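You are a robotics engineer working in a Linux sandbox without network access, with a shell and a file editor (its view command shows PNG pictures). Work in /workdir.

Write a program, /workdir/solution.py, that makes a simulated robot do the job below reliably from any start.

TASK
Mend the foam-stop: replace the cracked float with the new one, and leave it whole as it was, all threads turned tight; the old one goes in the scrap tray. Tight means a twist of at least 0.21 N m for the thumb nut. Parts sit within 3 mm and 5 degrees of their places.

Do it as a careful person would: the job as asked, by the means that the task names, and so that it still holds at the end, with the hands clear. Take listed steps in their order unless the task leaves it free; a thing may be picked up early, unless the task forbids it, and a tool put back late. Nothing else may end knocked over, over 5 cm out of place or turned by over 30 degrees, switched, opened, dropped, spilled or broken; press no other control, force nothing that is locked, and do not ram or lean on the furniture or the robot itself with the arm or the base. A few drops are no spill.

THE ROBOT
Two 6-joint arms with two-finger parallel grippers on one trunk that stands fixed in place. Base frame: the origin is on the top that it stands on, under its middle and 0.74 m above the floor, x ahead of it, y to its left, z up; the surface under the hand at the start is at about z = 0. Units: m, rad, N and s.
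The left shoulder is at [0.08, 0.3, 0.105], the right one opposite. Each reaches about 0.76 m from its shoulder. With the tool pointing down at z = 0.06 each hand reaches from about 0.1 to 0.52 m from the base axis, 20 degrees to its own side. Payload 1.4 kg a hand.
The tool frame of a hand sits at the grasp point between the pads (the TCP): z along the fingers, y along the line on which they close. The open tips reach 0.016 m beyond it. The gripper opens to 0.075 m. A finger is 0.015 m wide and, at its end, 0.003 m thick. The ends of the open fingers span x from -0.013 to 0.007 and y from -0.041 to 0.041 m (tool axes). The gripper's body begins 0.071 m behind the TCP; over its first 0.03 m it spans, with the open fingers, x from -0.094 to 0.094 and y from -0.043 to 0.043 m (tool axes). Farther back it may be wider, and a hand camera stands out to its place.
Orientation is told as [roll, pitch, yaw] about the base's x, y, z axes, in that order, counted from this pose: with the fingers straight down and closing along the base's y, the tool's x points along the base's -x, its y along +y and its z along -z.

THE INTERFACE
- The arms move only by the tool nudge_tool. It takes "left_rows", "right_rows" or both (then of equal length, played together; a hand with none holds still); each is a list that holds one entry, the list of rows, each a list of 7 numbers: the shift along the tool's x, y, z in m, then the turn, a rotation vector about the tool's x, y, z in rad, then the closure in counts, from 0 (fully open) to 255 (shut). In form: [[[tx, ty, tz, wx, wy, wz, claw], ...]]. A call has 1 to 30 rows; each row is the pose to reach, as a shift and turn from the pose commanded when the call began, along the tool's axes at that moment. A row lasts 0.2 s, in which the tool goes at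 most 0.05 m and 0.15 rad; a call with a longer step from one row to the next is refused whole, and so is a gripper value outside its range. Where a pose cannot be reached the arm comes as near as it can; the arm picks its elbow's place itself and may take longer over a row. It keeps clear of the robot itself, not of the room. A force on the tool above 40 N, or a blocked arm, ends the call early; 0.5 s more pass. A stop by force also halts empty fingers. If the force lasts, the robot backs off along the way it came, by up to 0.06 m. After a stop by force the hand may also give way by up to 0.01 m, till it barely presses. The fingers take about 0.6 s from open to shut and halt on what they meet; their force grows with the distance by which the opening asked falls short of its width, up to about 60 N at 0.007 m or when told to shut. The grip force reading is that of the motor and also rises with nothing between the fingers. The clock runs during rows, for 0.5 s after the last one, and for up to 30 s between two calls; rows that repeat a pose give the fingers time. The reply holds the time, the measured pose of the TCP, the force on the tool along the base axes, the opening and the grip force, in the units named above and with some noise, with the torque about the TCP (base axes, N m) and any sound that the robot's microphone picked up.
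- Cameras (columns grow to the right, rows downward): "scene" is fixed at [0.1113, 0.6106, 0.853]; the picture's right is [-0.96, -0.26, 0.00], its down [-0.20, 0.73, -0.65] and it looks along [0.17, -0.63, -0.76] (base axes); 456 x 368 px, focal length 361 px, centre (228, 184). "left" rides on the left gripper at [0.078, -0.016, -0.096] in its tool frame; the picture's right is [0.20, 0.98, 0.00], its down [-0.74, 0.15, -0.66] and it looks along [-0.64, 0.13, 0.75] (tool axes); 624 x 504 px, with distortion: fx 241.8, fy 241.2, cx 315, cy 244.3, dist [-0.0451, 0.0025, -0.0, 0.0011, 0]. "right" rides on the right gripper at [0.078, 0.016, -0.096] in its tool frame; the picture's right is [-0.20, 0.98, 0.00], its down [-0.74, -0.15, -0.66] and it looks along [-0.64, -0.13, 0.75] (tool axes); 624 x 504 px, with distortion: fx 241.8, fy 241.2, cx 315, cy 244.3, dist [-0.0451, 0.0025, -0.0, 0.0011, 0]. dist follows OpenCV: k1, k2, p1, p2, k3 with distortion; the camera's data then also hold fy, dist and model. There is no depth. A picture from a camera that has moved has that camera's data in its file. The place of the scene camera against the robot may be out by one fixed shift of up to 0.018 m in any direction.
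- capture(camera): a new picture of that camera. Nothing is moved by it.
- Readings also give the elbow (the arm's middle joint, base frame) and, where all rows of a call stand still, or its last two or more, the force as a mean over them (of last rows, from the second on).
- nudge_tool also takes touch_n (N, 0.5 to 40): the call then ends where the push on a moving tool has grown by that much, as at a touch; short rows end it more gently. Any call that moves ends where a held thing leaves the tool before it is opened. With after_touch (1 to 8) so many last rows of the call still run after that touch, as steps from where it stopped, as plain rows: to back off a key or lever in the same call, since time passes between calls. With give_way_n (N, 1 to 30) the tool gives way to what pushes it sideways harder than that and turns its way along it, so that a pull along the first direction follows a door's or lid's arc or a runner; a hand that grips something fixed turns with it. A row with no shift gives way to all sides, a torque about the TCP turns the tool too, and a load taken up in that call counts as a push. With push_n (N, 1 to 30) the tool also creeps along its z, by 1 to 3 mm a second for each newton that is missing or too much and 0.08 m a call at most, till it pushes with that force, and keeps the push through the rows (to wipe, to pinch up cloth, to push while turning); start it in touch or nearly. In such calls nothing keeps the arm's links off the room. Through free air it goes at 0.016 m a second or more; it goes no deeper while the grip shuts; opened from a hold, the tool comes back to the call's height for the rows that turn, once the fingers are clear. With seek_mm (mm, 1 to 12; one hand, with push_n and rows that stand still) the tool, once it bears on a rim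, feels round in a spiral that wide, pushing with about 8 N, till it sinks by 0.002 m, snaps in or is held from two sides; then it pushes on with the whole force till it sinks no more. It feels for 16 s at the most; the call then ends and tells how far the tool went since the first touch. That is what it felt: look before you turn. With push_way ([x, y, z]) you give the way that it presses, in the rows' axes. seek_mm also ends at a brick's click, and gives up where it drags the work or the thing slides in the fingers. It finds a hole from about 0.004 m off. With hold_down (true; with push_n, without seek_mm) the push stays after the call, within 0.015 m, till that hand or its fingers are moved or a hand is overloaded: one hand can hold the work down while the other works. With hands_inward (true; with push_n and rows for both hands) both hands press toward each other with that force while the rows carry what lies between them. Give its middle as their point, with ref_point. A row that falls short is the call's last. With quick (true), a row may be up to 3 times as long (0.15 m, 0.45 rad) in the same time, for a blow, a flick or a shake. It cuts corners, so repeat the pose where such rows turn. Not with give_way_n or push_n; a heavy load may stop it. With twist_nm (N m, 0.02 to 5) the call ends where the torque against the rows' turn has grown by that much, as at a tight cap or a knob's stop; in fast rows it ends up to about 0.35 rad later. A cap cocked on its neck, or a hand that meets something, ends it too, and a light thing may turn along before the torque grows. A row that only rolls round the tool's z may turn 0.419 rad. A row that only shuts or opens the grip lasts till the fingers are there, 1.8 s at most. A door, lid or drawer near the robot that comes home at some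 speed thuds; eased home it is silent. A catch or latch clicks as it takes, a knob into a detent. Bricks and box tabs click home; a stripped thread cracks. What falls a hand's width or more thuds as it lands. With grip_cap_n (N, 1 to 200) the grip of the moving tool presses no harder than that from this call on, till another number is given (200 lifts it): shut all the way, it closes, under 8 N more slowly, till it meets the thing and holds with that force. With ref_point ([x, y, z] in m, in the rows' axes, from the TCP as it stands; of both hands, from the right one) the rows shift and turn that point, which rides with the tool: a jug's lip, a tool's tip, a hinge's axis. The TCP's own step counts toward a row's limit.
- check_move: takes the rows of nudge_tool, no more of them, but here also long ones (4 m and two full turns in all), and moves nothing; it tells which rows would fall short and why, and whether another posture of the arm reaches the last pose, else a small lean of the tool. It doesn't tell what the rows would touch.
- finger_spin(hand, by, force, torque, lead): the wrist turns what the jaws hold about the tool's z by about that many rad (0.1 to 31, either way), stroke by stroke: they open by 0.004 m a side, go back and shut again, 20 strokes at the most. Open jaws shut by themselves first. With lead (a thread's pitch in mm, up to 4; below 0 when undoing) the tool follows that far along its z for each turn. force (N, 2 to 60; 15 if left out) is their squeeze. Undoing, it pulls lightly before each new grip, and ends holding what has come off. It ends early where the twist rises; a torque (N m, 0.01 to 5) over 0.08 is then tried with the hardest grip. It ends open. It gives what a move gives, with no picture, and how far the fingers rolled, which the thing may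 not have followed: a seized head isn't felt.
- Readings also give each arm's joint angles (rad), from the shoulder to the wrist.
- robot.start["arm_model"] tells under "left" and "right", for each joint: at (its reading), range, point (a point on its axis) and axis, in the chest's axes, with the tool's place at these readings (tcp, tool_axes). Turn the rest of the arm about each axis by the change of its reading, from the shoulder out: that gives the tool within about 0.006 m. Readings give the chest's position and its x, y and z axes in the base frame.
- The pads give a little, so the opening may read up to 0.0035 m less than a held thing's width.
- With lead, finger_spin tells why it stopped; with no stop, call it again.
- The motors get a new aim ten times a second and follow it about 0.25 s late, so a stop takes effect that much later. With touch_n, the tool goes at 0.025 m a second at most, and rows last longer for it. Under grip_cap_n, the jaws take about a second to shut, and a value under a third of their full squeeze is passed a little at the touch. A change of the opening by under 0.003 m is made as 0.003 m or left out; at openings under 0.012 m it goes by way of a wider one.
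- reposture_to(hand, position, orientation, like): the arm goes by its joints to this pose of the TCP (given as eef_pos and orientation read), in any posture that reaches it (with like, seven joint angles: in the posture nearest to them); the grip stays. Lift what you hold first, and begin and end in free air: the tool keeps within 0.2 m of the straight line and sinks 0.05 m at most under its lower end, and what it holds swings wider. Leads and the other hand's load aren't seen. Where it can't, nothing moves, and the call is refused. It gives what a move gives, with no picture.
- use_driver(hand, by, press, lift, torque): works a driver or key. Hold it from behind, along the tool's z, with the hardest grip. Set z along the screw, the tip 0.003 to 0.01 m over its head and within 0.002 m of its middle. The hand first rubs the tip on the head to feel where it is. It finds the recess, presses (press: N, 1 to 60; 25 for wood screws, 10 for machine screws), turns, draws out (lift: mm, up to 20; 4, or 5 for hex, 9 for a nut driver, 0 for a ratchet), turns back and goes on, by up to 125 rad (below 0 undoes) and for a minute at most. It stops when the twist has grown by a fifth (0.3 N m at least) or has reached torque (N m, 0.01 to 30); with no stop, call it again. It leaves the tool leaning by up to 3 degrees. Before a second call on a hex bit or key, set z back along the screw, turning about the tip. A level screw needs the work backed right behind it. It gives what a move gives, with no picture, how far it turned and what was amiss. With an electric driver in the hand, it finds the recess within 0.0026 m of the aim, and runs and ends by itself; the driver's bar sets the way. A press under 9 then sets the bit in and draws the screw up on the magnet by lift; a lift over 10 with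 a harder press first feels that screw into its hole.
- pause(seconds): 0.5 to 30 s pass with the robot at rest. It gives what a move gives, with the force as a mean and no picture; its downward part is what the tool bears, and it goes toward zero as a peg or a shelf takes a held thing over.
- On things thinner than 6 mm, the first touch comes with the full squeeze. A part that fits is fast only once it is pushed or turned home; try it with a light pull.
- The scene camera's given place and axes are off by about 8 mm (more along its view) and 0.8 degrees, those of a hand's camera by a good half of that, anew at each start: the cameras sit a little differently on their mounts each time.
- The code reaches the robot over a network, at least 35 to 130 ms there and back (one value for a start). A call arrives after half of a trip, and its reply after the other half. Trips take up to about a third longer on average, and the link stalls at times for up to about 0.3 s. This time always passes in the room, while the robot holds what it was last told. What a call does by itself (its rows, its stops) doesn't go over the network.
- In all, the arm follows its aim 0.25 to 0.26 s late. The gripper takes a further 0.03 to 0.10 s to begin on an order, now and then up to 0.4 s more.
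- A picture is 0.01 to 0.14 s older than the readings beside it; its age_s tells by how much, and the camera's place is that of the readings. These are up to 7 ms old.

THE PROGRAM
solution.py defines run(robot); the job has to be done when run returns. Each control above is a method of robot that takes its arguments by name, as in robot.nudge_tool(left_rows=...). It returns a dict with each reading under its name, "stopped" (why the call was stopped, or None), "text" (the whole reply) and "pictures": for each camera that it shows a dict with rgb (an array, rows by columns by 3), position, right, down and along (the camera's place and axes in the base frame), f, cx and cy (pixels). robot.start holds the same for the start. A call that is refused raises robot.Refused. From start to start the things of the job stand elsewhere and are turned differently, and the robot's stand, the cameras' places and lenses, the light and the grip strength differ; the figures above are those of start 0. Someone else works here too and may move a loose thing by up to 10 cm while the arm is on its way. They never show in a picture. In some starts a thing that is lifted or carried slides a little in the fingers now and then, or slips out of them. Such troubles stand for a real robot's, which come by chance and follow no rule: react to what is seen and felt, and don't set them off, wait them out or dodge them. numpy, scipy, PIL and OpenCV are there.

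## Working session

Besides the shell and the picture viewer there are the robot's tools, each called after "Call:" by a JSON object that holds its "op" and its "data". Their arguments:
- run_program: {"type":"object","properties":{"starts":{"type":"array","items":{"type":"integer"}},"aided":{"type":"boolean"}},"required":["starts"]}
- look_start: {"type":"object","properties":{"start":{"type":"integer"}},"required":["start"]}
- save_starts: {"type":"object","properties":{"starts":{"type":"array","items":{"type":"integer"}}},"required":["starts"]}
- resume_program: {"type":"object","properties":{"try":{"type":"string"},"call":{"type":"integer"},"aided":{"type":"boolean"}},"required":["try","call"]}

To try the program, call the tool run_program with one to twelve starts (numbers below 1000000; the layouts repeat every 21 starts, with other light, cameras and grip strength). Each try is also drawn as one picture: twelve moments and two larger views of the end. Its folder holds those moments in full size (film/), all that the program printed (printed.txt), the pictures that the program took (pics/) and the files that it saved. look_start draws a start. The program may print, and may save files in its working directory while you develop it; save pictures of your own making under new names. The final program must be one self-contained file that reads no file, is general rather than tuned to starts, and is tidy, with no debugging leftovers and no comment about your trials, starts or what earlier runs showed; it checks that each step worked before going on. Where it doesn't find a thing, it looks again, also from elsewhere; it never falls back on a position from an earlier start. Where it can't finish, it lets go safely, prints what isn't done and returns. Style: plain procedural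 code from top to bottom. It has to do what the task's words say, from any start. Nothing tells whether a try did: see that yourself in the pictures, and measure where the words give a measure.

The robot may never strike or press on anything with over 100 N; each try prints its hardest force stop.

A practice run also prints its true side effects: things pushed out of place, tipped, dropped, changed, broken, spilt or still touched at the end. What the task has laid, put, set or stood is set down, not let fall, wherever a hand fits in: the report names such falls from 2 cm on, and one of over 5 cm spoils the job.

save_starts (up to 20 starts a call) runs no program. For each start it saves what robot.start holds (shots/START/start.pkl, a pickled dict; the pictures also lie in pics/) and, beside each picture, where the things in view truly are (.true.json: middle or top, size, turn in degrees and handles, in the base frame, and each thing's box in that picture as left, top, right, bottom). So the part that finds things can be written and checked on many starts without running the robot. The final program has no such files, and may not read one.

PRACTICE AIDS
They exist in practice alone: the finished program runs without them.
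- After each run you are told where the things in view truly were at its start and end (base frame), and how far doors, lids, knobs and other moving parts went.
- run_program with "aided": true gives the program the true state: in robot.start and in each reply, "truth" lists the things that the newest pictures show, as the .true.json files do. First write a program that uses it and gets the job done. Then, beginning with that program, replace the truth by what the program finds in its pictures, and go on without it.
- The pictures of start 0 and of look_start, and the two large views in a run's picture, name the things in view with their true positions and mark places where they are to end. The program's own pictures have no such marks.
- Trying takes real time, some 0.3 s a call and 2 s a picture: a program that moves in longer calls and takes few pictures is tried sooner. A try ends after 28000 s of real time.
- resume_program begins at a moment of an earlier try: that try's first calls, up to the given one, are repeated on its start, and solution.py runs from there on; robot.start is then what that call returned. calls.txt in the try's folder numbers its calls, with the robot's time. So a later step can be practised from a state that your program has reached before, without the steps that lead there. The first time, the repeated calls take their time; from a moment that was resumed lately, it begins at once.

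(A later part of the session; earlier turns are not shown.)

```bash
sed -n 420,800p /workdir/solution.py
```

```text
    fix = job.fix if fix is None else fix
    return frame([fix[0], fix[1], 0]) @ job.unit @ frame(R=rot([0, 0, fix[2]]))


def camera(job, shot, fix=None):
    own = (job.fix if fix is None else fix)[SLOT[shot["hand"]]]
    return correction(shot["stance"], own) @ shot["read"] @ mount(shot, own)


def predict(job, shot, what, fix):
    """Where the foam-stop or the hand's own tool should lie in the camera's frame."""
    if what == "tool":
        return inv(mount(shot, fix[SLOT[shot["hand"]]]))
    return inv(camera(job, shot, fix)) @ unit_pose(job, fix)


def slope(job, shot, what):
    T, J = predict(job, shot, what, job.fix), np.zeros((6, len(job.fix)))
    own = np.arange(len(job.fix))[SLOT[shot["hand"]]]
    for k in own[6:12] if what == "tool" else np.r_[0, 1, 2, own]:
        fix = job.fix.copy()
        fix[k] += 1e-5
        J[:, k] = gap(T, predict(job, shot, what, fix)) / 1e-5
    return T, J


def play_cov(job, shot, what):
    """Scatter from picture to picture that no calibration removes."""
    cov = np.diag([1.5e-4] * 3 + [0.001] * 3) ** 2
    if what == "tool":
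        return cov
    U = unit_pose(job)
    J = np.array([gap(U, bend(shot["stance"], d) @ U) for d in np.eye(6) * 1e-4]).T / 1e-4
    return cov + J @ np.diag(PLAY ** 2) @ J.T


def calibrate(job):
    """Fits both arms' errors and the foam-stop's place to all sightings so far."""
    for _ in range(2):
        H = np.diag(job.doubt ** -2.0)
        b = -job.fix / job.doubt ** 2
        for shot, what, seen, weight in job.sightings:
            T, J = slope(job, shot, what)
            miss = gap(T, seen)
            weight = weight / (1 + miss @ weight @ miss / 40) if shot.get("known") else weight
            H += J.T @ weight @ J
            b += J.T @ weight @ miss
        job.fix = job.fix + np.linalg.solve(H, b)
    for sighting in job.sightings:
        sighting[0]["known"] = True
    job.cov = np.linalg.inv(H)


def finger_shapes(opening):
    o = opening * 500
    tips = [np.r_[box([-8.5, 5.4], [s * (o + 0.7), s * (o + 2.9)], [15.9]),
                  box([-13.5, 6.5], [s * (o - 0.6), s * (o + 7.7)], [-8])] for s in (1, -1)]
    roots = [np.r_[box([-13.5, 6.5], [s * (o - 0.6), s * (o + 7.7)], [-8]),
                   box([-24, 18], [s * (o - 1), s * (o + 32)], [-70])] for s in (1, -1)]
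    return tips, roots + [box([-30, 25], [-60, 60], [-110, -70])]


def look(job, hand):
    pic = job.robot.capture(camera=hand)["pictures"][hand]
    read = read_pose(job.reply, hand)
    shot = {"hand": hand, "read": read, "mount": inv(read) @ camera_pose(pic),
            "stance": posture(job, hand, joints(job, hand))}
    job.pictures = job.pictures[-9:] + [{"pic": pic, "shot": shot, "opening": job.reply[hand + "_opening"]}]
    return view_of(job, job.pictures[-1])


def view_of(job, picture):
    return refresh(job, dict(picture, **make_view(picture["pic"])))


def refresh(job, view):
    """Puts the present calibration into a view: the camera's true pose and the pixels that the hand hides."""
    view["camera"] = camera(job, view["shot"])
    view["tool"] = predict(job, view["shot"], "tool", job.fix)
    view["hidden"] = np.zeros(view["rgb"].shape[:2], np.uint8)
    for X in sum(finger_shapes(view["opening"]), []):
        paint(view["pic"], view["tool"], X, view["hidden"], 2)
    return view


def sight(job, view, what, shapes, least=80, start=None):
    """Fits the foam-stop or the fingertips in a view and, where the fit is good, calibrates with it."""
    shot = view["shot"]
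    T, J = slope(job, shot, what)
    noise = play_cov(job, shot, what)
    cov = J @ job.cov @ J.T + noise
    pixels = 2 * view["pic"]["f"] * np.sqrt(np.trace(cov[:3, :3])) / np.linalg.norm(T[:3, 3])
    seek = 0 if pixels < 6 or start is not None else 2 * int(min(pixels, 12 if what == "tool" else 40) / 2)
    fit = fit_pose(view, shapes, T, 2 * cov, seek, start)
    if fit["count"] < least or fit["share"] < 0.55:
        return None
    own = np.linalg.inv(fit["info"] + np.eye(6) * 100)
    job.sightings.append((shot, what, fit["T"] @ step(own @ fit["pull"]), np.linalg.inv(3 * own + noise)))
    calibrate(job)
    refresh(job, view)
    return fit


def sight_fingers(job, view):
    tips, hidden = finger_shapes(view["opening"])[0], np.zeros_like(view["hidden"])
    for X in tips:
        paint(view["pic"], view["tool"], np.r_[X[4:], X[4:] + [0, 0, 0.002], X[4:] * [1, 1, 5]], hidden, 3)
    fit = sight(job, dict(view, hidden=hidden), "tool", [(X, "dark") for X in tips], least=30)
    refresh(job, view)
    return fit


def solve_joints(job, hand, T, q=None):
    """Joint angles that come nearest to a pose as read, and how far they stay from it."""
    model = job.model[hand]
    low, high = np.array(model["range"])[JOINTS].T
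    q = joints(job, hand) if q is None else q
    for _ in range(30):
        now, points, axes = chain(model, job.chest, q)
        miss = np.r_[T[:3, 3] - now[:3, 3], 0.2 * rotvec(T[:3, :3] @ now[:3, :3].T)]
        if np.linalg.norm(miss) < 2e-5:
            break
        J = np.r_[np.cross(axes, now[:3, 3] - points).T, 0.2 * axes.T]
        d = J.T @ np.linalg.solve(J @ J.T + 1e-5 * np.eye(6), miss)
        q = np.clip(q + d * min(1, 0.4 / np.abs(d).max()), low + 0.004, high - 0.004)
    return q, np.linalg.norm(miss)


def as_read(job, hand, T, q=None):
    """The reading at which the tool truly has pose T, its joint angles and its shortfall."""
    read = T
    for _ in range(3):
        q, short = solve_joints(job, hand, read, q)
        read = inv(correction(posture(job, hand, q), job.fix[SLOT[hand]])) @ T
    return read, q, short


def reachable(job, hand, T):
    return as_read(job, hand, T)[2] < 3e-4


def send(job, hand, rows, **options):
    job.reply = job.robot.nudge_tool(**{hand + "_rows": [rows]}, **options)
    job.claw[hand] = rows[-1][6]
    return job.reply["stopped"]


def swung(job, hand, angle):
    """A turn about the upright through the arm's foot."""
    foot, R = foot_of(job, hand), rot([0, 0, angle])
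    return frame(foot - R @ foot, R)


def path(job, hand, start, goal, pace):
    """Poses from one pose to another, at most pace apart, that swing round the arm's foot."""
    swing = heading_to(job, hand, goal[:3, 3]) - heading_to(job, hand, start[:3, 3])
    d = gap(start, swung(job, hand, -swing) @ goal)
    length = max(np.linalg.norm(gap(start, goal)[:3]), abs(swing) * reach_of(job, hand, start[:3, 3]))
    n = int(np.ceil(max(1, length / pace, (np.linalg.norm(d[3:]) + abs(swing)) / 0.12)))
    return [swung(job, hand, swing * k / n) @ start @ step(d * k / n) for k in range(1, n + 1)]


def rows_to(job, hand, poses, claw=None):
    read, q, rows = read_pose(job.reply, hand), None, []
    for T in poses:
        T, q, _ = as_read(job, hand, T, q)
        rows.append([*map(float, gap(read, T)), job.claw[hand] if claw is None else claw])
    return rows


def move(job, hand, goal, pace=0.03, claw=None, **options):
    """Goes to a true pose; pace is the length of a row. Returns why it stopped."""
    for _ in range(6):
        poses = path(job, hand, tool(job, hand), goal, pace)
        stopped = send(job, hand, rows_to(job, hand, poses[:28], claw), **options)
        if stopped or len(poses) <= 28:
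            break
    return stopped


def settle(job, hand, goal, tolerance=0.0007, tries=4, **options):
    """Goes to a pose and trims what the joints' friction leaves over."""
    for _ in range(tries):
        stopped = move(job, hand, goal, **options)
        d = gap(tool(job, hand), goal)
        if stopped or (np.linalg.norm(d[:3]) < tolerance and np.linalg.norm(d[3:]) < tolerance * 12):
            return stopped
    return None


def set_claw(job, hand, claw, **options):
    send(job, hand, [[0, 0, 0, 0, 0, 0, claw]], **options)
    return job.reply[hand + "_opening"]


def open_to(job, hand, opening):
    """Opens the fingers and waits till they are there."""
    for _ in range(4):
        if set_claw(job, hand, claw_for(opening)) > min(opening, 0.075) - 0.004:
            return
    raise GiveUp("the %s hand doesn't open" % hand)


def claw_for(opening):
    return int(np.clip(round(255 * (1 - opening / 0.075)), 0, 255))


def foot_of(job, hand):
    return (np.array(job.model[hand]["point"][0]) + job.chest) * [1, 1, 0]


def reach_of(job, hand, p):
    return np.linalg.norm((np.asarray(p) - foot_of(job, hand))[..., :2], axis=-1)


def heading_to(job, hand, p):
    foot = foot_of(job, hand)
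    return np.arctan2(p[1] - foot[1], p[0] - foot[0])


def facing(job, hand, p, tilt, back=0.0, roll=0.0):
    """Tool pose that leans away from the arm's foot and stays back from p toward that foot."""
    h = heading_to(job, hand, p)
    return aim(np.asarray(p) + rot([0, 0, h]) @ [-back, 0, 0], h, tilt, roll)


# Finding the parts

ROD_TOP = 0.162
COVER_TOP = 0.148
FARTHEST = 0.66
TRAY = np.concatenate([lathe((7, 0), (9, 30), n=16) + [x, y, 0] for x in (-0.056, 0.056) for y in (-0.041, 0.041)])
TRAY_RIM = np.r_[box(range(-60, 61, 10), [-49, 49], [30]), box([-64, 64], range(-45, 46, 10), [30])]
CELLS = np.dstack(np.meshgrid(np.arange(0.2, 0.7, 0.01), np.arange(-0.65, 0.3, 0.01), 0.0, indexing="ij"))

# The top faces that are plain, unlike the undersides: from and to which radius, and how much their light may vary.
PLAIN_TOPS = {"thumb nut": (6, 13, 0.28), "cover": (14, 23, 0.09)}


def new_parts():
    """The loose parts, each with its origin under its middle; sizes in mm. tips are the angles from upright at
    which it can rest, seat is its height on the foam-stop, grips the heights on it at which the pads take it
    (the first when it is upright), tilt the usual lean of the hand, width the opening that holds it and
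    aside the heading of the right arm at which it is put down."""
    def part(name, colour, profiles, marks, tips, seat, grips, tilt, width, aside):
        solids, (radius, height) = [lathe(*profile) for profile in profiles], np.max(sum(profiles, []), 0) / 1000
        shapes = [(X, colour) for X in solids if colour] + [(lathe((r, z), n=96), kind) for r, z, kind in marks]
        return SimpleNamespace(name=name, colour=colour, solid=np.concatenate(solids), shapes=shapes, radius=radius,
                               height=height, tips=np.array(tips) * DEG, seat=seat / 1000, grips=np.array(grips) / 1000,
                               tilt=tilt * DEG, width=width / 1000, aside=aside * DEG, pose=None,
                               mounted=name != "new float")
    barrel = [[(12.5, 0), (16.5, 5), (16.5, 35), (12.5, 40)]]
    bores = [(4.5, 0, "bore"), (4.5, 40, "bore")]
    return [part("thumb nut", "dark", [[(8.9, 0), (8.9, 6)], [(8.9, 6), (15.7, 8), (15.7, 19), (15, 20)]],
                 [(3.2, 0, "bore"), (3.2, 20, "bore")], [0, 180, 90, 37], 154, (15.5, 13, 11, 9), 9, 31, -58),
            part("cover", "blue", [[(21, 0), (28, 7), (28, 21), (25.8, 23)]], [(3.5, 0, "bore"), (3.5, 23, "bore")],
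                 [0, 180, 90], 125, (16.5, 13, 10, 8), 15, 55.2, -32),
            part("chamber", None, [[(26.5, 0), (26.5, 90)]], [(26.7, 12, "white"), (26.7, 78, "white")],
                 [0, 90], 42, (75, 60), 25, 51.8, -5),
            part("old float", "ochre", barrel, bores, [0, 90], 50, (29, 25), 45, 32.2, -5),
            part("new float", "red", barrel, bores, [0, 90], 50, (31, 25), 30, 32, -5)]


def resting(part, p, heading=0.0, tip=0.0):
    """Pose of a part that rests on the surface with its middle over p, tipped toward the heading."""
    R = rot([0, 0, heading]) @ rot([0, tip, 0])
    return frame(p - R[:, 2] * [1, 1, 0] * part.height / 2 - (part.solid @ R[2]).min() * UP, R)


def lie_of(part, P):
    """The place, heading and tip of the resting pose that is nearest to pose P."""
    tip = part.tips[np.argmin(np.abs(part.tips - np.arccos(np.clip(P[2, 2], -1, 1))))]
    return place(P, UP * part.height / 2) * [1, 1, 0], np.arctan2(P[1, 2], P[0, 2]), tip


def spot_of(part):
    return lie_of(part, part.pose)[0]


def is_level(tip):
    """Whether a part that is tipped so rests on one of its ends."""
    return abs(np.sin(tip)) < 0.1


def lies(part, turns):
    """Headings and tips in which a part may rest, with so many headings to a half turn."""
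    half = np.arange(turns) * np.pi / turns
    whole = half if len(part.tips) == 2 else np.r_[half, half + np.pi]
    return [(heading, tip) for tip in part.tips for heading in ([0.0] if is_level(tip) else whole)]


def unit_shapes(job):
    """The foam-stop as it now stands."""
    nut, cover, chamber = job.parts[:3]
    return WHOLE[:3 + chamber.mounted + cover.mounted + nut.mounted]


def unit_guesses(job, view):
    """Poses of the foam-stop, in the camera's frame, that put its lid and its body on two blue patches."""
    patches = [(unit(to_rays(view["pic"], middle(hull))[0]), area) for hull, area in blobs(view, "blue", 150)[:10]]
    axes = view["camera"][:3, :3].T
    for (lid, lid_area), (body, body_area) in permutations(patches, 2):
        across, guesses = unit(np.cross(lid, body)), []
        if abs(across @ axes[:, 2]) > 0.2:
            continue
        for lean in np.arange(-6, 7, 2) * DEG:
            up = rot(across * lean) @ unit(axes[:, 2] - across * (across @ axes[:, 2]))
            far = np.linalg.lstsq(np.c_[lid, -body], 0.117 * up, rcond=None)[0]
            x = unit(np.cross(axes[:, 1], up))
            T = frame(far[0] * lid - 0.14 * up, np.c_[x, np.cross(up, x), up])
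            W = view["camera"] @ T
            if far.min() > 0.05 and abs(W[2, 3]) < 0.04 and reach_of(job, "right", W[:3, 3]) < 0.45:
                if 0.5 < lid_area / (seen_area(view, W, LID) + 1) < 2 and body_area > 0.3 * seen_area(view, W, BODY):
                    guesses.append(T)
        if guesses:
            yield max(guesses, key=lambda T: best_shift(view, T, WHOLE[2:], 8)[1])


def guess_unit(job, view):
    """The foam-stop's pose in the picture of a hand that isn't calibrated yet, or None."""
    plate, fits = [WHOLE[0]] + [(X, None) for X, _ in WHOLE[1:]], []
    for T in unit_guesses(job, view):
        T = fit_pose(view, WHOLE[2:], T, [0.02, 0.02, 0.02, 0.05, 0.05, 0.01], 8)["T"]
        turned = [T @ frame(R=rot([0, 0, a])) for a in np.arange(-90, 90, 6) * DEG]
        for T in sorted(turned, key=lambda T: -best_shift(view, T, plate, 6)[1])[:3]:
            fits.append(fit_pose(view, WHOLE, T, [0.02, 0.02, 0.02, 0.05, 0.05, 0.08], 6))
    fits = [f for f in fits if f["share"] > 0.6 and f["count"] >= 100]
    return max(fits, key=lambda f: f["count"])["T"] if fits else None


def see_unit(job, view):
    """The foam-stop's pose as this very picture shows it, or else as it is known."""
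    held = job.held[view["shot"]["hand"]]
    if held:
        paint(view["pic"], view["tool"] @ held[1], held[0].solid, view["hidden"], 4)
    fit = sight(job, view, "unit", unit_shapes(job), least=60)
    refresh(job, view)
    return view["camera"] @ fit["T"] if fit else unit_pose(job)


def see_held(job, hand, view):
    """Fits the held part in the hand's picture and notes how it lies in the fingers; it may have slid or turned."""
    part, _, taken = job.held[hand]
    P, fits = view["tool"] @ taken, []
    for slid, turn in product((0, 0.006, 0.012, 0.018, 0.024), (0.015, 0.08)):
        fit = fit_pose(view, part.shapes, P @ frame(-slid * UP), [0.003, 0.0005, 0.004, 0.01, turn, 1e-4], 16)
        fits.append((fit, 0.1 * (turn > 0.05) + 0.04 * (slid > 0) + min(0.1, 4000 * gap(P, fit["T"])[0] ** 2)))
    most = max(fit["count"] for fit, _ in fits) + 1
    fit = max(fits, key=lambda f: (f[0]["share"] + f[0]["count"] / most) / 2 - f[1])[0]
    if fit["share"] > 0.45 and fit["count"] >= 25:
        job.held[hand] = (part, inv(view["tool"]) @ fit["T"], taken)


def off_plate(job, P):
    """How far places on the table are from the foam-stop's plate."""
    return np.linalg.norm(np.maximum(np.abs(place(inv(unit_pose(job)), P)) - PLATE.max(0), 0)[..., :2], axis=-1)


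def table_view(job, view):
    """The view with the foam-stop and whatever the hand holds marked as hidden, and its plate as table."""
    hidden, held = refresh(job, view)["hidden"].copy(), job.held[view["shot"]["hand"]]
    U = inv(view["camera"]) @ unit_pose(job)
    for X, _ in WHOLE[1:]:
        paint(view["pic"], U, X, hidden, 3)
    if held:
        paint(view["pic"], view["tool"] @ held[1], held[0].solid, hidden, 8)
    wood = paint(view["pic"], U, PLATE, view["maps"]["wood"].copy(), 2)
    return dict(view, hidden=hidden, maps=dict(view["maps"], wood=wood))


def map_walls(job, view):
    """Notes where most pictures show the table covered by something large and pale, such as the leaflet,
    and takes that for a wall which leans away from the robot."""
    uv = pixels_of(view, CELLS)
    seen = in_sight(table_view(job, view), uv) & (off_plate(job, CELLS) > 0.01)
    brown = sample(view["maps"]["brown"], uv)
    if seen.any():
        job.votes = job.votes + seen * np.where(brown < 0.7 * np.percentile(brown[seen], 90), 1.0, -2.0)
    wall = cv2.morphologyEx(np.uint8(job.votes > 0), cv2.MORPH_CLOSE, np.ones((5, 5), np.uint8))
    wall = cv2.morphologyEx(wall, cv2.MORPH_OPEN, np.ones((7, 7), np.uint8)) > 0
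    tops = np.minimum(0.0275 * np.cumsum(wall, 0), 0.27)
```

```bash
sed -n 800,1300p /workdir/solution.py
```

```text
    tops = np.minimum(0.0275 * np.cumsum(wall, 0), 0.27)
    job.walls = np.dstack([CELLS[..., :2], np.full(wall.shape, 0.01), tops])[:, ::2][wall[:, ::2]]


def bareness(job, view, p, radius):
    """The share of the table round p that shows nothing but its own colour, as far as it is in sight."""
    view, grid = table_view(job, view), np.linspace(-1, 1, 21)
    uv = pixels_of(view, p + radius * np.array([[x, y, 0] for x in grid for y in grid if x * x + y * y <= 1]))
    return 1.0 if in_sight(view, uv).mean() < 0.2 else mean_of(view, "wood", uv) - mean_of(view, "red", uv)


def mean_of(view, colour, uv):
    uv = uv[in_sight(view, uv)]
    return sample(view["maps"][colour], uv[None]).mean() if len(uv) else 0.0


def within(uv):
    """Pixels that lie inside an outline."""
    return np.concatenate([uv + k * (uv.mean(0) - uv) for k in (0.2, 0.4, 0.6)])


def bore_score(view, T, part):
    """Above 0 where the picture has a dark spot at the bore that faces the camera, below 0 where it has none."""
    for X, kind in part.shapes:
        if kind == "bore" and facing_eye(T, X) > 0.3:
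            inner, outer = (mean_of(view, "light", to_pixels(view["pic"], place(T, X * [k, k, 1]))) for k in (0.4, 1.7))
            return np.clip(outer - inner, -0.1, 0.4) - 0.12 if inner else 0.0
    return 0.0


def unevenness(view, T, part):
    """Above 0 where the picture shows a step on what should be the part's plain top."""
    inner, outer, most = PLAIN_TOPS[part.name]
    rings = lathe(*[(r, part.height * 1000) for r in np.linspace(inner, outer, 10)], n=24)
    uv = to_pixels(view["pic"], place(T, rings)).reshape(10, 24, 2)
    spans = np.ptp(sample(view["maps"]["light"], uv), axis=0)[in_sight(view, uv).all(0)]
    most *= max(1.0, np.linalg.norm(T[:3, 3]) / 0.2)
    return np.clip(np.median(spans) / most - 1, 0, 1.5) if len(spans) and facing_eye(T, rings) > 0.3 else 0.0


def far_from(view, p):
    return np.linalg.norm(view["camera"][:3, 3] - p)


def fit_resting(view, part, P, seek):
    """Fits a part that rests near pose P. Returns how well it fits (0: not at all) and its pose."""
    tip = lie_of(part, P)[2]
    doubt = [0.008, 0.008, 0.001] + ([0.01, 0.01, 1e-4] if is_level(tip) else [0.03, 0.03, 0.25])
    for reach in (seek, 0):
        axes = np.kron(np.eye(2), P[:3, :3].T)
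        fit = fit_pose(view, part.shapes, inv(view["camera"]) @ P, axes @ np.diag(doubt) ** 2 @ axes.T, reach)
        F = view["camera"] @ fit["T"]
        P = resting(part, *lie_of(part, F))
        if fit["share"] < 0.25 or is_level(tip):
            break
    off = place(F, UP * part.height / 2) - place(P, UP * part.height / 2)
    _, uv, n = outline(view["pic"], fit["T"], part.solid)
    if fit["count"] < 22 or abs(off[2]) > 0.007 or in_picture(view, uv).mean() < 0.8:
        return 0.0, None
    inside = within(uv)
    scores = np.array([np.sqrt(len(line)) * (line.mean() - 0.4) for line in fit["lines"]])
    if part.colour:
        scores = np.sqrt(fit["count"] / fit["share"]) * (fit["share"] - 0.4) + 6 * bore_score(view, fit["T"], part)
        scores -= 4 * unevenness(view, fit["T"], part) if tip == 0 and part.name in PLAIN_TOPS else 0
        right = fit["share"] > 0.52 and mean_of(view, part.colour, inside) > (0.72 if part.colour == "dark" else 0.15)
    elif is_level(tip) and np.linalg.norm(fit["T"][:3, 3]) < 0.4:
        right, scores = mean_of(view, "dark", inside) < 0.55 and scores.max() > 2, np.maximum(scores, 0)
    else:
        right = mean_of(view, "dark", inside) < 0.55 and scores.min() > 0.3 and scores.sum() > 2.5
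    if not right or mean_of(view, "wood", uv + 5 * n) < 0.4:
        return 0.0, None
    return scores.sum() - 0.3 * (len(part.tips) > 2 and not is_level(tip)), P


def blob_guesses(job, view, part):
    """Resting poses that put the part on a patch of its colour."""
    done = []
    for hull, area in sum((blobs(view, part.colour, 70, level) for level in (0.55, 0.3, 0.8, 1.1)), []):
        p = at_height(view, middle(hull), part.height / 2)[0] * [1, 1, 0]
        if reach_of(job, view["shot"]["hand"], p) > FARTHEST or any(np.linalg.norm(p - o) < 0.005 for o in done):
            continue
        if not 0.45 < area / (seen_area(view, resting(part, p), part.solid) + 1) < 1.6:
            continue
        done.append(p)
        scored = []
        for heading, tip in lies(part, 6):
            z = place(resting(part, p, heading, tip), part.solid)[:, 2].mean()
            P = resting(part, at_height(view, middle(hull), z)[0] * [1, 1, 0], heading, tip)
            scored.append((best_shift(view, inv(view["camera"]) @ P, part.shapes[:-2], 4)[1], tip, P))
        for tip in part.tips:
            yield from [s[2] for s in sorted(scored, key=lambda s: -s[0]) if s[1] == tip][:3]


def places_round(p, reach, spacing):
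    grid = np.arange(-reach, reach + spacing / 2, spacing)
    return p * [1, 1, 0] + np.dstack(np.meshgrid(grid, grid, 0.0)).reshape(-1, 3)


def along_circles(view, lines, spots, X, circles):
    """For each spot, the mean of a map along each of so many circles whose points X lie round it."""
    means = []
    for first in range(0, len(spots), 500):
        uv = pixels_of(view, spots[first:first + 500, None] + X)
        means.append((sample(lines, uv) * in_sight(view, uv)).reshape(len(uv), circles, -1).mean(2))
    return np.concatenate(means)


def ring_guesses(job, view, part):
    """Poses in which the chamber lies on its side with its white rings on thin bright lines."""
    lines = np.clip(thin_lines(view["maps"]["white"], 7) - 0.15, 0, 0.4) * (view["hidden"] == 0)
    lines = cv2.GaussianBlur(cv2.dilate(lines, np.ones((3, 3), np.uint8)), (0, 0), 1.5)
    spots = places_round(foot_of(job, view["shot"]["hand"]), FARTHEST, 0.004)
    uv = pixels_of(view, spots + 0.03 * UP)
    busy = sample(cv2.blur(lines, (41, 41)), uv.reshape(round(len(uv) ** 0.5), -1, 2)).ravel()
    spots = spots[in_sight(view, uv) & (reach_of(job, view["shot"]["hand"], spots) < FARTHEST) & (busy > 0.002)][:30000]
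    rings, found = lathe(*[(26.7, z) for z in (12, 78, 4, 22, 68, 86)], n=14), []
    for heading, tip in lies(part, 14)[1:] if len(spots) else []:
        seen = along_circles(view, lines, spots, place(resting(part, np.zeros(3), heading, tip), rings), 6)
        score = seen[:, :2].mean(1) + seen[:, :2].min(1) - 2 * seen[:, 2:].mean(1)
        for _ in range(3):
            found.append((score.max(), resting(part, spots[np.argmax(score)], heading, tip)))
            score[np.linalg.norm(spots - spots[np.argmax(score)], axis=1) < 0.02] = 0
    return [P for score, P in sorted(found, key=lambda f: -f[0])[:10] if score > 0.03]


def spot_standing(view, part):
    """The pose in which a picture shows the clear chamber standing, or None. In any light its two rings and its rim
    are thin circles with nothing beside them, and the table looks greyer through it."""
    grey, light = view["maps"]["grey"], 2.5 * view["maps"]["light"]
    lines = sum(np.minimum(thin_lines(m, width), 0.25) for m, width in [(grey, 9), (light, 5), (-light, 5)])
    circles = lathe(*[(26.7, z) for z in (12, 78, 2, 22, 68, 84)], (16, 90), (33, 90), (24.5, 90), n=24)
    weights = np.array([2, 2, -1, -1, -1, -1, -1, -1, 2]) / 6
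    spots = places_round(view["camera"][:3, 3], 0.34, 0.004)
    spots = spots[in_picture(view, pixels_of(view, spots)) & in_sight(view, pixels_of(view, spots + part.height * UP))]
    if not len(spots):
        return None
    rough, found = along_circles(view, cv2.GaussianBlur(lines, (0, 0), 1.0), spots, circles, 9) @ weights, []
    for _ in range(4):
        near = places_round(spots[np.argmax(rough)], 0.004, 0.001)
        scores = along_circles(view, lines, near, circles, 9) @ weights
        p = near[np.argmax(scores)]
        rough[np.linalg.norm(spots - p, axis=1) < 0.02] = -1
        _, uv, n = outline(view["pic"], inv(view["camera"]) @ frame(p), part.solid)
        if mean_of(view, "wood", uv + 5 * n) > 0.45 and mean_of(view, "wood", within(uv)) > 0.6:
            greyer = np.clip(np.subtract(*sample(grey, np.stack([uv - 4 * n, uv + 5 * n]))), -0.1, 0.15).mean()
            expected = part.pose is not None and np.linalg.norm(p - part.pose[:3, 3]) < 0.01
            found.append((scores.max() + greyer + 0.04 * expected, frame(p)))
    return max([(0.17, None)] + found, key=lambda f: f[0])[1]


def spot_part(job, view, part):
    """The pose in which a picture shows a part resting on the table, or None."""
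    view = table_view(job, view)
    if part.name in ("new float", "chamber") and job.tray is not None:
        paint(view["pic"], inv(view["camera"]) @ job.tray, TRAY, view["hidden"], 6)
    elif part.name == "old float" and job.tray is not None:
        view["maps"]["ochre"] = np.maximum(view["maps"]["ochre"], tray_contents(job, view))
    standing = spot_standing(view, part) if part.name == "chamber" else None
    if standing is not None:
        return standing
    guesses = (blob_guesses if part.colour else ring_guesses)(job, view, part)
    fits = [fit_resting(view, part, P, 6 if far_from(view, P[:3, 3]) > 0.22 else 10) for P in guesses]
    if part.pose is not None:
        score, P = fit_resting(view, part, part.pose, 14)
        fits.append((score + 0.5 * (P is not None), P))
    return max([(1.7 if part.colour == "dark" else 0.5, None)] + fits, key=lambda f: f[0])[1]


def spot_on_cover(job, view, nut):
    """The place on the cover at which a picture shows the thumb nut beside the rod, or None."""
    top = place(unit_pose(job), COVER_TOP * UP)
    guesses = [inv(view["camera"]) @ resting(nut, top + rot(angle * UP) @ [0.017, 0, 0], *lie)
               for angle in np.arange(0, 360, 30) * DEG for lie in lies(nut, 3)]
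    T = max(guesses, key=lambda T: best_shift(view, T, nut.shapes[:-2], 6)[1])
    fit = fit_pose(view, nut.shapes, T, [0.003] * 3 + [0.1] * 3, 6)
    off = lie_of(nut, view["camera"] @ fit["T"])[0] - top * [1, 1, 0]
    inside = within(outline(view["pic"], fit["T"], nut.solid)[1])
    there = mean_of(view, "dark", inside) > 0.7 and mean_of(view, "blue", inside) < 0.5
    return top + off if there and np.linalg.norm(off) > 0.007 else None


def tray_contents(job, view):
    """A map that is high where something brownish lies within the tray's red."""
    inner = TRAY[TRAY[:, 2] > 0.01] * [0.93, 0.91, 1]
    mask = paint(view["pic"], inv(view["camera"]) @ job.tray, inner, np.zeros_like(view["hidden"]))
    return mask * (1 - view["maps"]["red"]) * (view["maps"]["tan"] > 0.5) * (view["hidden"] == 0)


def lies_in_tray(job, view, part):
    """Whether a picture shows something of the part's size and colour in the tray."""
    area = cv2.morphologyEx(np.uint8(tray_contents(job, view) > 0.5), cv2.MORPH_OPEN, np.ones((5, 5), np.uint8)).sum()
    return area > 0.25 * seen_area(view, job.tray, part.solid)


def spot_tray(job, view):
    """The scrap tray's pose as a picture shows it, or None."""
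    view = table_view(job, view)
    for hull, area in blobs(view, "red", 800):
        centre, _, angle = cv2.minAreaRect(at_height(view, hull, 0.02)[:, :2].astype(np.float32))
        p = np.r_[centre, 0]
        if reach_of(job, "left", p) > 0.6 or not 0.4 < area / (seen_area(view, frame(p), TRAY) + 1) < 1.6:
            continue
        fits = [fit_pose(view, [(TRAY, "red")], inv(view["camera"]) @ frame(p, rot([0, 0, (angle + a) * DEG])),
                         [0.02, 0.02, 0.003, 0.02, 0.02, 0.3], 12) for a in (0, 90, 30, 60, 120, 150)]
        fit = max(fits, key=lambda f: f["count"])
        if fit["share"] > 0.5 and fit["count"] >= 40:
            return view["camera"] @ fit["T"]
    return None


# Getting about the table

SLIDE = 0.02
PAD = 0.005
ROOM = 0.026
THREAD_TURNS = 6.0
STROKE = 1.9
LEAST_TWIST = 0.21
SURE_TWIST = 0.28
WANTED_TWIST = 0.36
OTHER = {"left": "right", "right": "left"}
INNER = {"left": 0.33, "right": 0.23}
BETWEEN_HANDS = np.array([0.3, 0.03, 0.0])

# Views that calibrate an arm on the foam-stop: height, tilt, distance back and roll of the hand.
VIEWS = {"right": [(0.21, 22, 0.05, 0), (0.15, 30, 0.08, 0), (0.14, 8, 0.07, -30), (0.2, 15, 0.03, 40),
                   (0.195, 10, 0, -40), (0.195, 10, 0, 0)],
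         "left": [(0.19, 15, 0.15, 0), (0.15, 30, 0.11, 25), (0.15, 30, 0.11, -25)]}

# Places from which a hand looks over the table: heading, reach and, to look along its own foot, a roll.
LOOKOUTS = {"right": [(h, 0.18) for h in (95, 60, 20, -20, -60, -100)] + [(h, 0.29) for h in (65, 10, -30, -70)]
            + [(-55, 0.24, -80), (50, 0.25, 80)],
            "left": [(h, 0.19) for h in (-95, -60, -20, 20, 60)] + [(h, 0.29) for h in (-45, -5, 35)] + [(-76, 0.42)]}

# Points all over the gripper's body, its camera and the wrist, in the tool's frame.
PALM = np.concatenate([box(np.linspace(x0, x1, 2 + (x1 - x0) // 17), np.linspace(-y, y, 2 + y // 9), [z])
                       for z, x0, x1, y in [(-64, -94, 30, 45), (-70, -25, 20, 70), (-85, 30, 70, 45),
                                            (-110, -94, 102, 45), (-160, -90, 0, 40), (-210, -90, 0, 40)]])


class Lost(Exception):
    """The part in hand has left the fingers."""


class Blocked(GiveUp):
    """A hand didn't get to where it was sent."""


def lose(job, hand, part, p):
    job.held[hand], job.fell = None, p * [1, 1, 0]
    part.mounted, part.pose = False, resting(part, job.fell)
    raise Lost(part)


def check_held(job, hand):
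    if job.held[hand] and abs(job.reply[hand + "_opening"] - job.gripped) > 0.005:
        lose(job, hand, job.held[hand][0], held_pose(job, hand)[:3, 3])


def hand_points(opening):
    o = min(opening, 0.075) * 500
    return np.concatenate([PALM] + [box([x0, x1], [-o - y, -o, o, o + y], [z])
                                    for z, x0, x1, y in [(16, -9, 6, 3), (-8, -14, 7, 8), (-35, -19, 12, 18)]])


def posts(job, skip=None):
    """Upright cylinders round the foam-stop, the tray's rim and the parts on the table: x, y, radius and top."""
    U = unit_pose(job)
    found = [(U[:3, 3], 0.032, 0.05), (U[:3, 3], 0.016, ROD_TOP)]
    found += [(place(U, [0, y, 0]), 0.012, 0.032) for y in (-0.055, -0.04, 0.04, 0.055)]
    found += [] if job.tray is None else [(p, 0.01, 0.03) for p in place(job.tray, TRAY_RIM)]
    for part in job.parts:
        if part.mounted:
            found.append((U[:3, 3], part.radius, part.seat + part.height))
        elif part.pose is not None and part is not skip:
            top = place(part.pose, part.solid)[:, 2].max()
            found += [(place(part.pose, k * part.height * UP), part.radius, top) for k in (0.2, 0.5, 0.8)]
    return np.array([[p[0], p[1], r, top] for p, r, top in found])


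def walls_near(job, p):
    return job.walls[np.linalg.norm(job.walls[:, :2] - p[:2], axis=1) < 0.2]


def clearance(P, things):
    """How far the points stay from the cylinders."""
    aside = np.linalg.norm(P[:, None, :2] - things[:, :2], axis=2) - things[:, 2]
    return np.maximum(aside, P[:, 2:] - things[:, 3]).min(initial=1.0)


def lift_over(P, things, margin=0.02):
    """How much higher the points have to be to pass over the cylinders."""
    near = np.linalg.norm(P[:, None, :2] - things[:, :2], axis=2) < things[:, 2] + margin
    return (things[:, 3] + 0.012 - P[:, 2:])[near].max(initial=-1.0)


def leaned(job, hand, T):
    """The pose, leaned away from the arm's foot as far as the wrist needs to reach it."""
    across = unit(np.cross(T[:3, 3] - foot_of(job, hand), UP))
    for lean in np.arange(0, 50, 2) * DEG:
        L = frame(T[:3, 3], rot(across * lean) @ T[:3, :3])
        if reachable(job, hand, frame(0.001 * UP) @ L):
            return L
    return T


def raised(T, z):
    return frame([0, 0, z - T[2, 3]]) @ T


def drawn_in(job, hand, T, by):
    """The pose, shifted toward the arm's foot."""
    return frame(unit(foot_of(job, hand) - T[:3, 3] * [1, 1, 0]) * by) @ T


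def polar(job, hand, heading, reach, z=0.0):
    return foot_of(job, hand) + [reach * np.cos(heading), reach * np.sin(heading), z]


def wrap(angle, whole=2 * np.pi):
    return (angle + whole / 2) % whole - whole / 2


def through(job, hand, stops, pace):
    return [T for start, goal in zip(stops, stops[1:]) for T in path(job, hand, start, goal, pace)]


def safe_heights(job, hand, way):
    """For each pose the height at which the hand and its load pass over the things on the table, and by how much
    that is too low for the walls. The right hand carries a part low, but leaves it room to slide in the fingers."""
    held, things, heights, short = job.held[hand], posts(job), [], 0.0
    low = held and hand == "right"
    X = hand_points(held[0].width if held else 0.075)
    for T in way:
        P = np.r_[place(T, X), place(T @ held[1], held[0].solid[::4]) - SLIDE * UP] if held else place(T, X)
        lift = max((0.02 if low else 0.112) - P[:, 2].min(), lift_over(P, things), -1.0 if low else 0.0)
        wall = lift_over(P[::3], walls_near(job, T[:3, 3]))
        heights.append(T[2, 3] + max(lift, min(wall, 0.2 - T[2, 3])))
        short = max(short, wall - lift)
    heights = np.max([heights, heights[1:] + heights[-1:], heights[:1] + heights[:-1]], 0)
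    return np.minimum(np.maximum.accumulate(heights), np.maximum.accumulate(heights[::-1])[::-1]), short


def route(job, hand, goal):
    """Poses that lead over everything on the table to the goal, nearer to the arm's foot where a wall is in the way."""
    here = tool(job, hand)
    inner = [drawn_in(job, hand, T, max(0.0, reach_of(job, hand, T[:3, 3]) - INNER[hand])) for T in (here, goal)]
    ways = [[here] + through(job, hand, stops, 0.02) for stops in ([here, goal], [here, *inner, goal])]
    direct, round_about = (safe_heights(job, hand, way) for way in ways)
    way, heights = (ways[1], round_about[0]) if direct[1] > round_about[1] + 0.02 else (ways[0], direct[0])
    stops = [here]
    for T in [raised(T, z) for T, z in zip(way, heights) if len(ways[0]) > 2]:
        if np.linalg.norm(gap(stops[-1], T) * [1, 1, 1, 0.1, 0.1, 0.1]) > 0.004:
            stops.append(T)
    return through(job, hand, [here] + [leaned(job, hand, T) for T in through(job, hand, stops + [goal], 0.026)], 0.035)


def arrived(job, hand, goal):
    check_held(job, hand)
    return np.linalg.norm(gap(tool(job, hand), goal)[:3]) < 0.012


def follow(job, hand, plan, claw=None):
    """Goes along the poses that plan() gives and makes sure that the hand got to the last with what it holds.
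    Where it has run into something, it backs off the way it came; where the robot itself is in the way, it draws in."""
    for _ in range(3):
        poses = plan()
        for first in range(0, len(poses), 28):
            send(job, hand, rows_to(job, hand, poses[first:first + 28], claw))
            last = poses[:first + 28][-1]
            if not arrived(job, hand, last) or np.linalg.norm(gap(tool(job, hand), last)[3:]) > 0.025:
                break
        if arrived(job, hand, poses[-1]):
            return
        if np.linalg.norm(job.reply[hand + "_force"]) > 6 or np.linalg.norm(job.reply[hand + "_moment"]) > 0.2:
            here = np.argmin([np.linalg.norm(T[:3, 3] - tool(job, hand)[:3, 3]) for T in poses])
            move(job, hand, leaned(job, hand, frame(0.015 * UP) @ poses[max(0, here - 2)]))
            break
        if "would meet" in job.reply["text"] and reach_of(job, hand, tool(job, hand)[:3, 3]) > INNER[hand] + 0.05:
            move(job, hand, drawn_in(job, hand, tool(job, hand), 0.05))
    raise Blocked("the %s hand can't get to where it has to go" % hand)


def go(job, hand, goal, pace=0.03):
    """Goes straight through free air to the goal."""
    follow(job, hand, lambda: path(job, hand, tool(job, hand), leaned(job, hand, goal), pace))


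def travel(job, hand, goal, claw=None):
    """Goes over the things on the table to the goal."""
    work_with(job, hand)
    follow(job, hand, lambda: route(job, hand, goal), claw)


def park(job, hand):
    travel(job, hand, facing(job, hand, polar(job, hand, -0.6 if hand == "right" else 0.0, 0.24, 0.2), 18 * DEG))


def work_with(job, hand):
    """Takes the other hand out of the way."""
    if job.busy != hand:
        park(job, job.busy)
        job.busy = hand


def feel(job, hand, goal, near=0.003):
    """Goes up or down gently till the hand is near the goal or is held back; returns the height still to go."""
    for _ in range(5):
        before = tool(job, hand)[2, 3]
        move(job, hand, goal, pace=0.005, touch_n=6)
        check_held(job, hand)
        now = tool(job, hand)[2, 3]
        if abs(goal[2, 3] - now) < near or abs(now - before) < 0.003:
            break
    return abs(goal[2, 3] - now)


def survey(job, hand):
    view = look(job, hand)
    map_walls(job, view)
    return view


def lookout_pose(job, hand, heading, reach, roll=0):
    return facing(job, hand, polar(job, hand, heading * DEG, reach, 0.21), 16 * DEG, roll=roll * DEG)


def lookout(job, hand, *where):
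    travel(job, hand, lookout_pose(job, hand, *where))
    return survey(job, hand)


def find_unit(job):
    """Looks round for the foam-stop with the right hand's camera."""
    for heading, reach in [(25, 0.19), (50, 0.19), (0, 0.19), (35, 0.15), (-30, 0.19), (30, 0.25), (-60, 0.19)]:
        go(job, "right", lookout_pose(job, "right", heading, reach))
        view = look(job, "right")
        sight_fingers(job, view)
        T = guess_unit(job, view)
        if T is not None:
            U = view["camera"] @ T
            job.unit = frame([U[0, 3], U[1, 3], 0], rot([0, 0, np.arctan2(U[1, 0], U[0, 0])]))
            if sight(job, view, "unit", WHOLE, start=T):
                return
    raise GiveUp("the foam-stop wasn't found")


def learn_arm(job, hand):
    """Looks at the foam-stop from several sides to learn where this hand truly is."""
    good, job.busy = 0, hand
    for z, tilt, back, roll in VIEWS[hand] * 2:
        go(job, hand, facing(job, hand, unit_pose(job)[:3, 3] + z * UP, tilt * DEG, back, roll=roll * DEG))
        view = look(job, hand)
        sight_fingers(job, view)
        good += sight(job, view, "unit", WHOLE, least=60) is not None
        if good == len(VIEWS[hand]):
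            break
    if good < 3:
        raise GiveUp("the %s hand's camera can't make out the foam-stop" % hand)
    for picture in job.pictures:
        map_walls(job, view_of(job, picture))


def lookout_for(job, p):
    """The place from which a hand sees a place on the table best; none sees what is close to its own foot."""
    reach = {hand: reach_of(job, hand, p) for hand in OTHER}
    hand = min(OTHER, key=lambda hand: reach[hand] + 0.15 * (hand != job.busy) + (reach[hand] < 0.13))
    return hand, np.clip(heading_to(job, hand, p) / DEG, -100, 100), np.clip(reach[hand] - 0.06, 0.17, 0.33)


def search(job, part, near, pictures=()):
    """Looks for a part on the table, in the given pictures and then from the lookouts that are nearest to a place.
    What is seen from afar has to be seen a second time."""
    def distance(where):
        hand, heading, reach = where[:3]
        return np.linalg.norm(polar(job, hand, heading * DEG, reach + 0.06) - near) + 0.15 * (hand != job.busy)
    lookouts = sorted([(hand, *where) for hand in LOOKOUTS for where in LOOKOUTS[hand]], key=distance)
    queue, seen = list(pictures) + [lookout_for(job, near)] + lookouts, []
    while queue:
        try:
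            view = view_of(job, queue.pop(0)) if isinstance(queue[0], dict) else lookout(job, *queue.pop(0))
        except Blocked:
            continue
        P = spot_part(job, view, part)
        if P is None or min(reach_of(job, hand, P[:3, 3]) for hand in OTHER) < 0.09:
            continue
        p = lie_of(part, P)[0]
        if far_from(view, p) < 0.26 or any(np.linalg.norm(p - o) < 0.02 for o in seen):
            part.pose = P
            return True
        seen.append(p)
        if len(seen) < 6:
            queue.insert(0, lookout_for(job, p))
    return False


def find_part(job, part, near, pictures=()):
    if not search(job, part, near, pictures):
        raise GiveUp("the %s wasn't found" % part.name)
```

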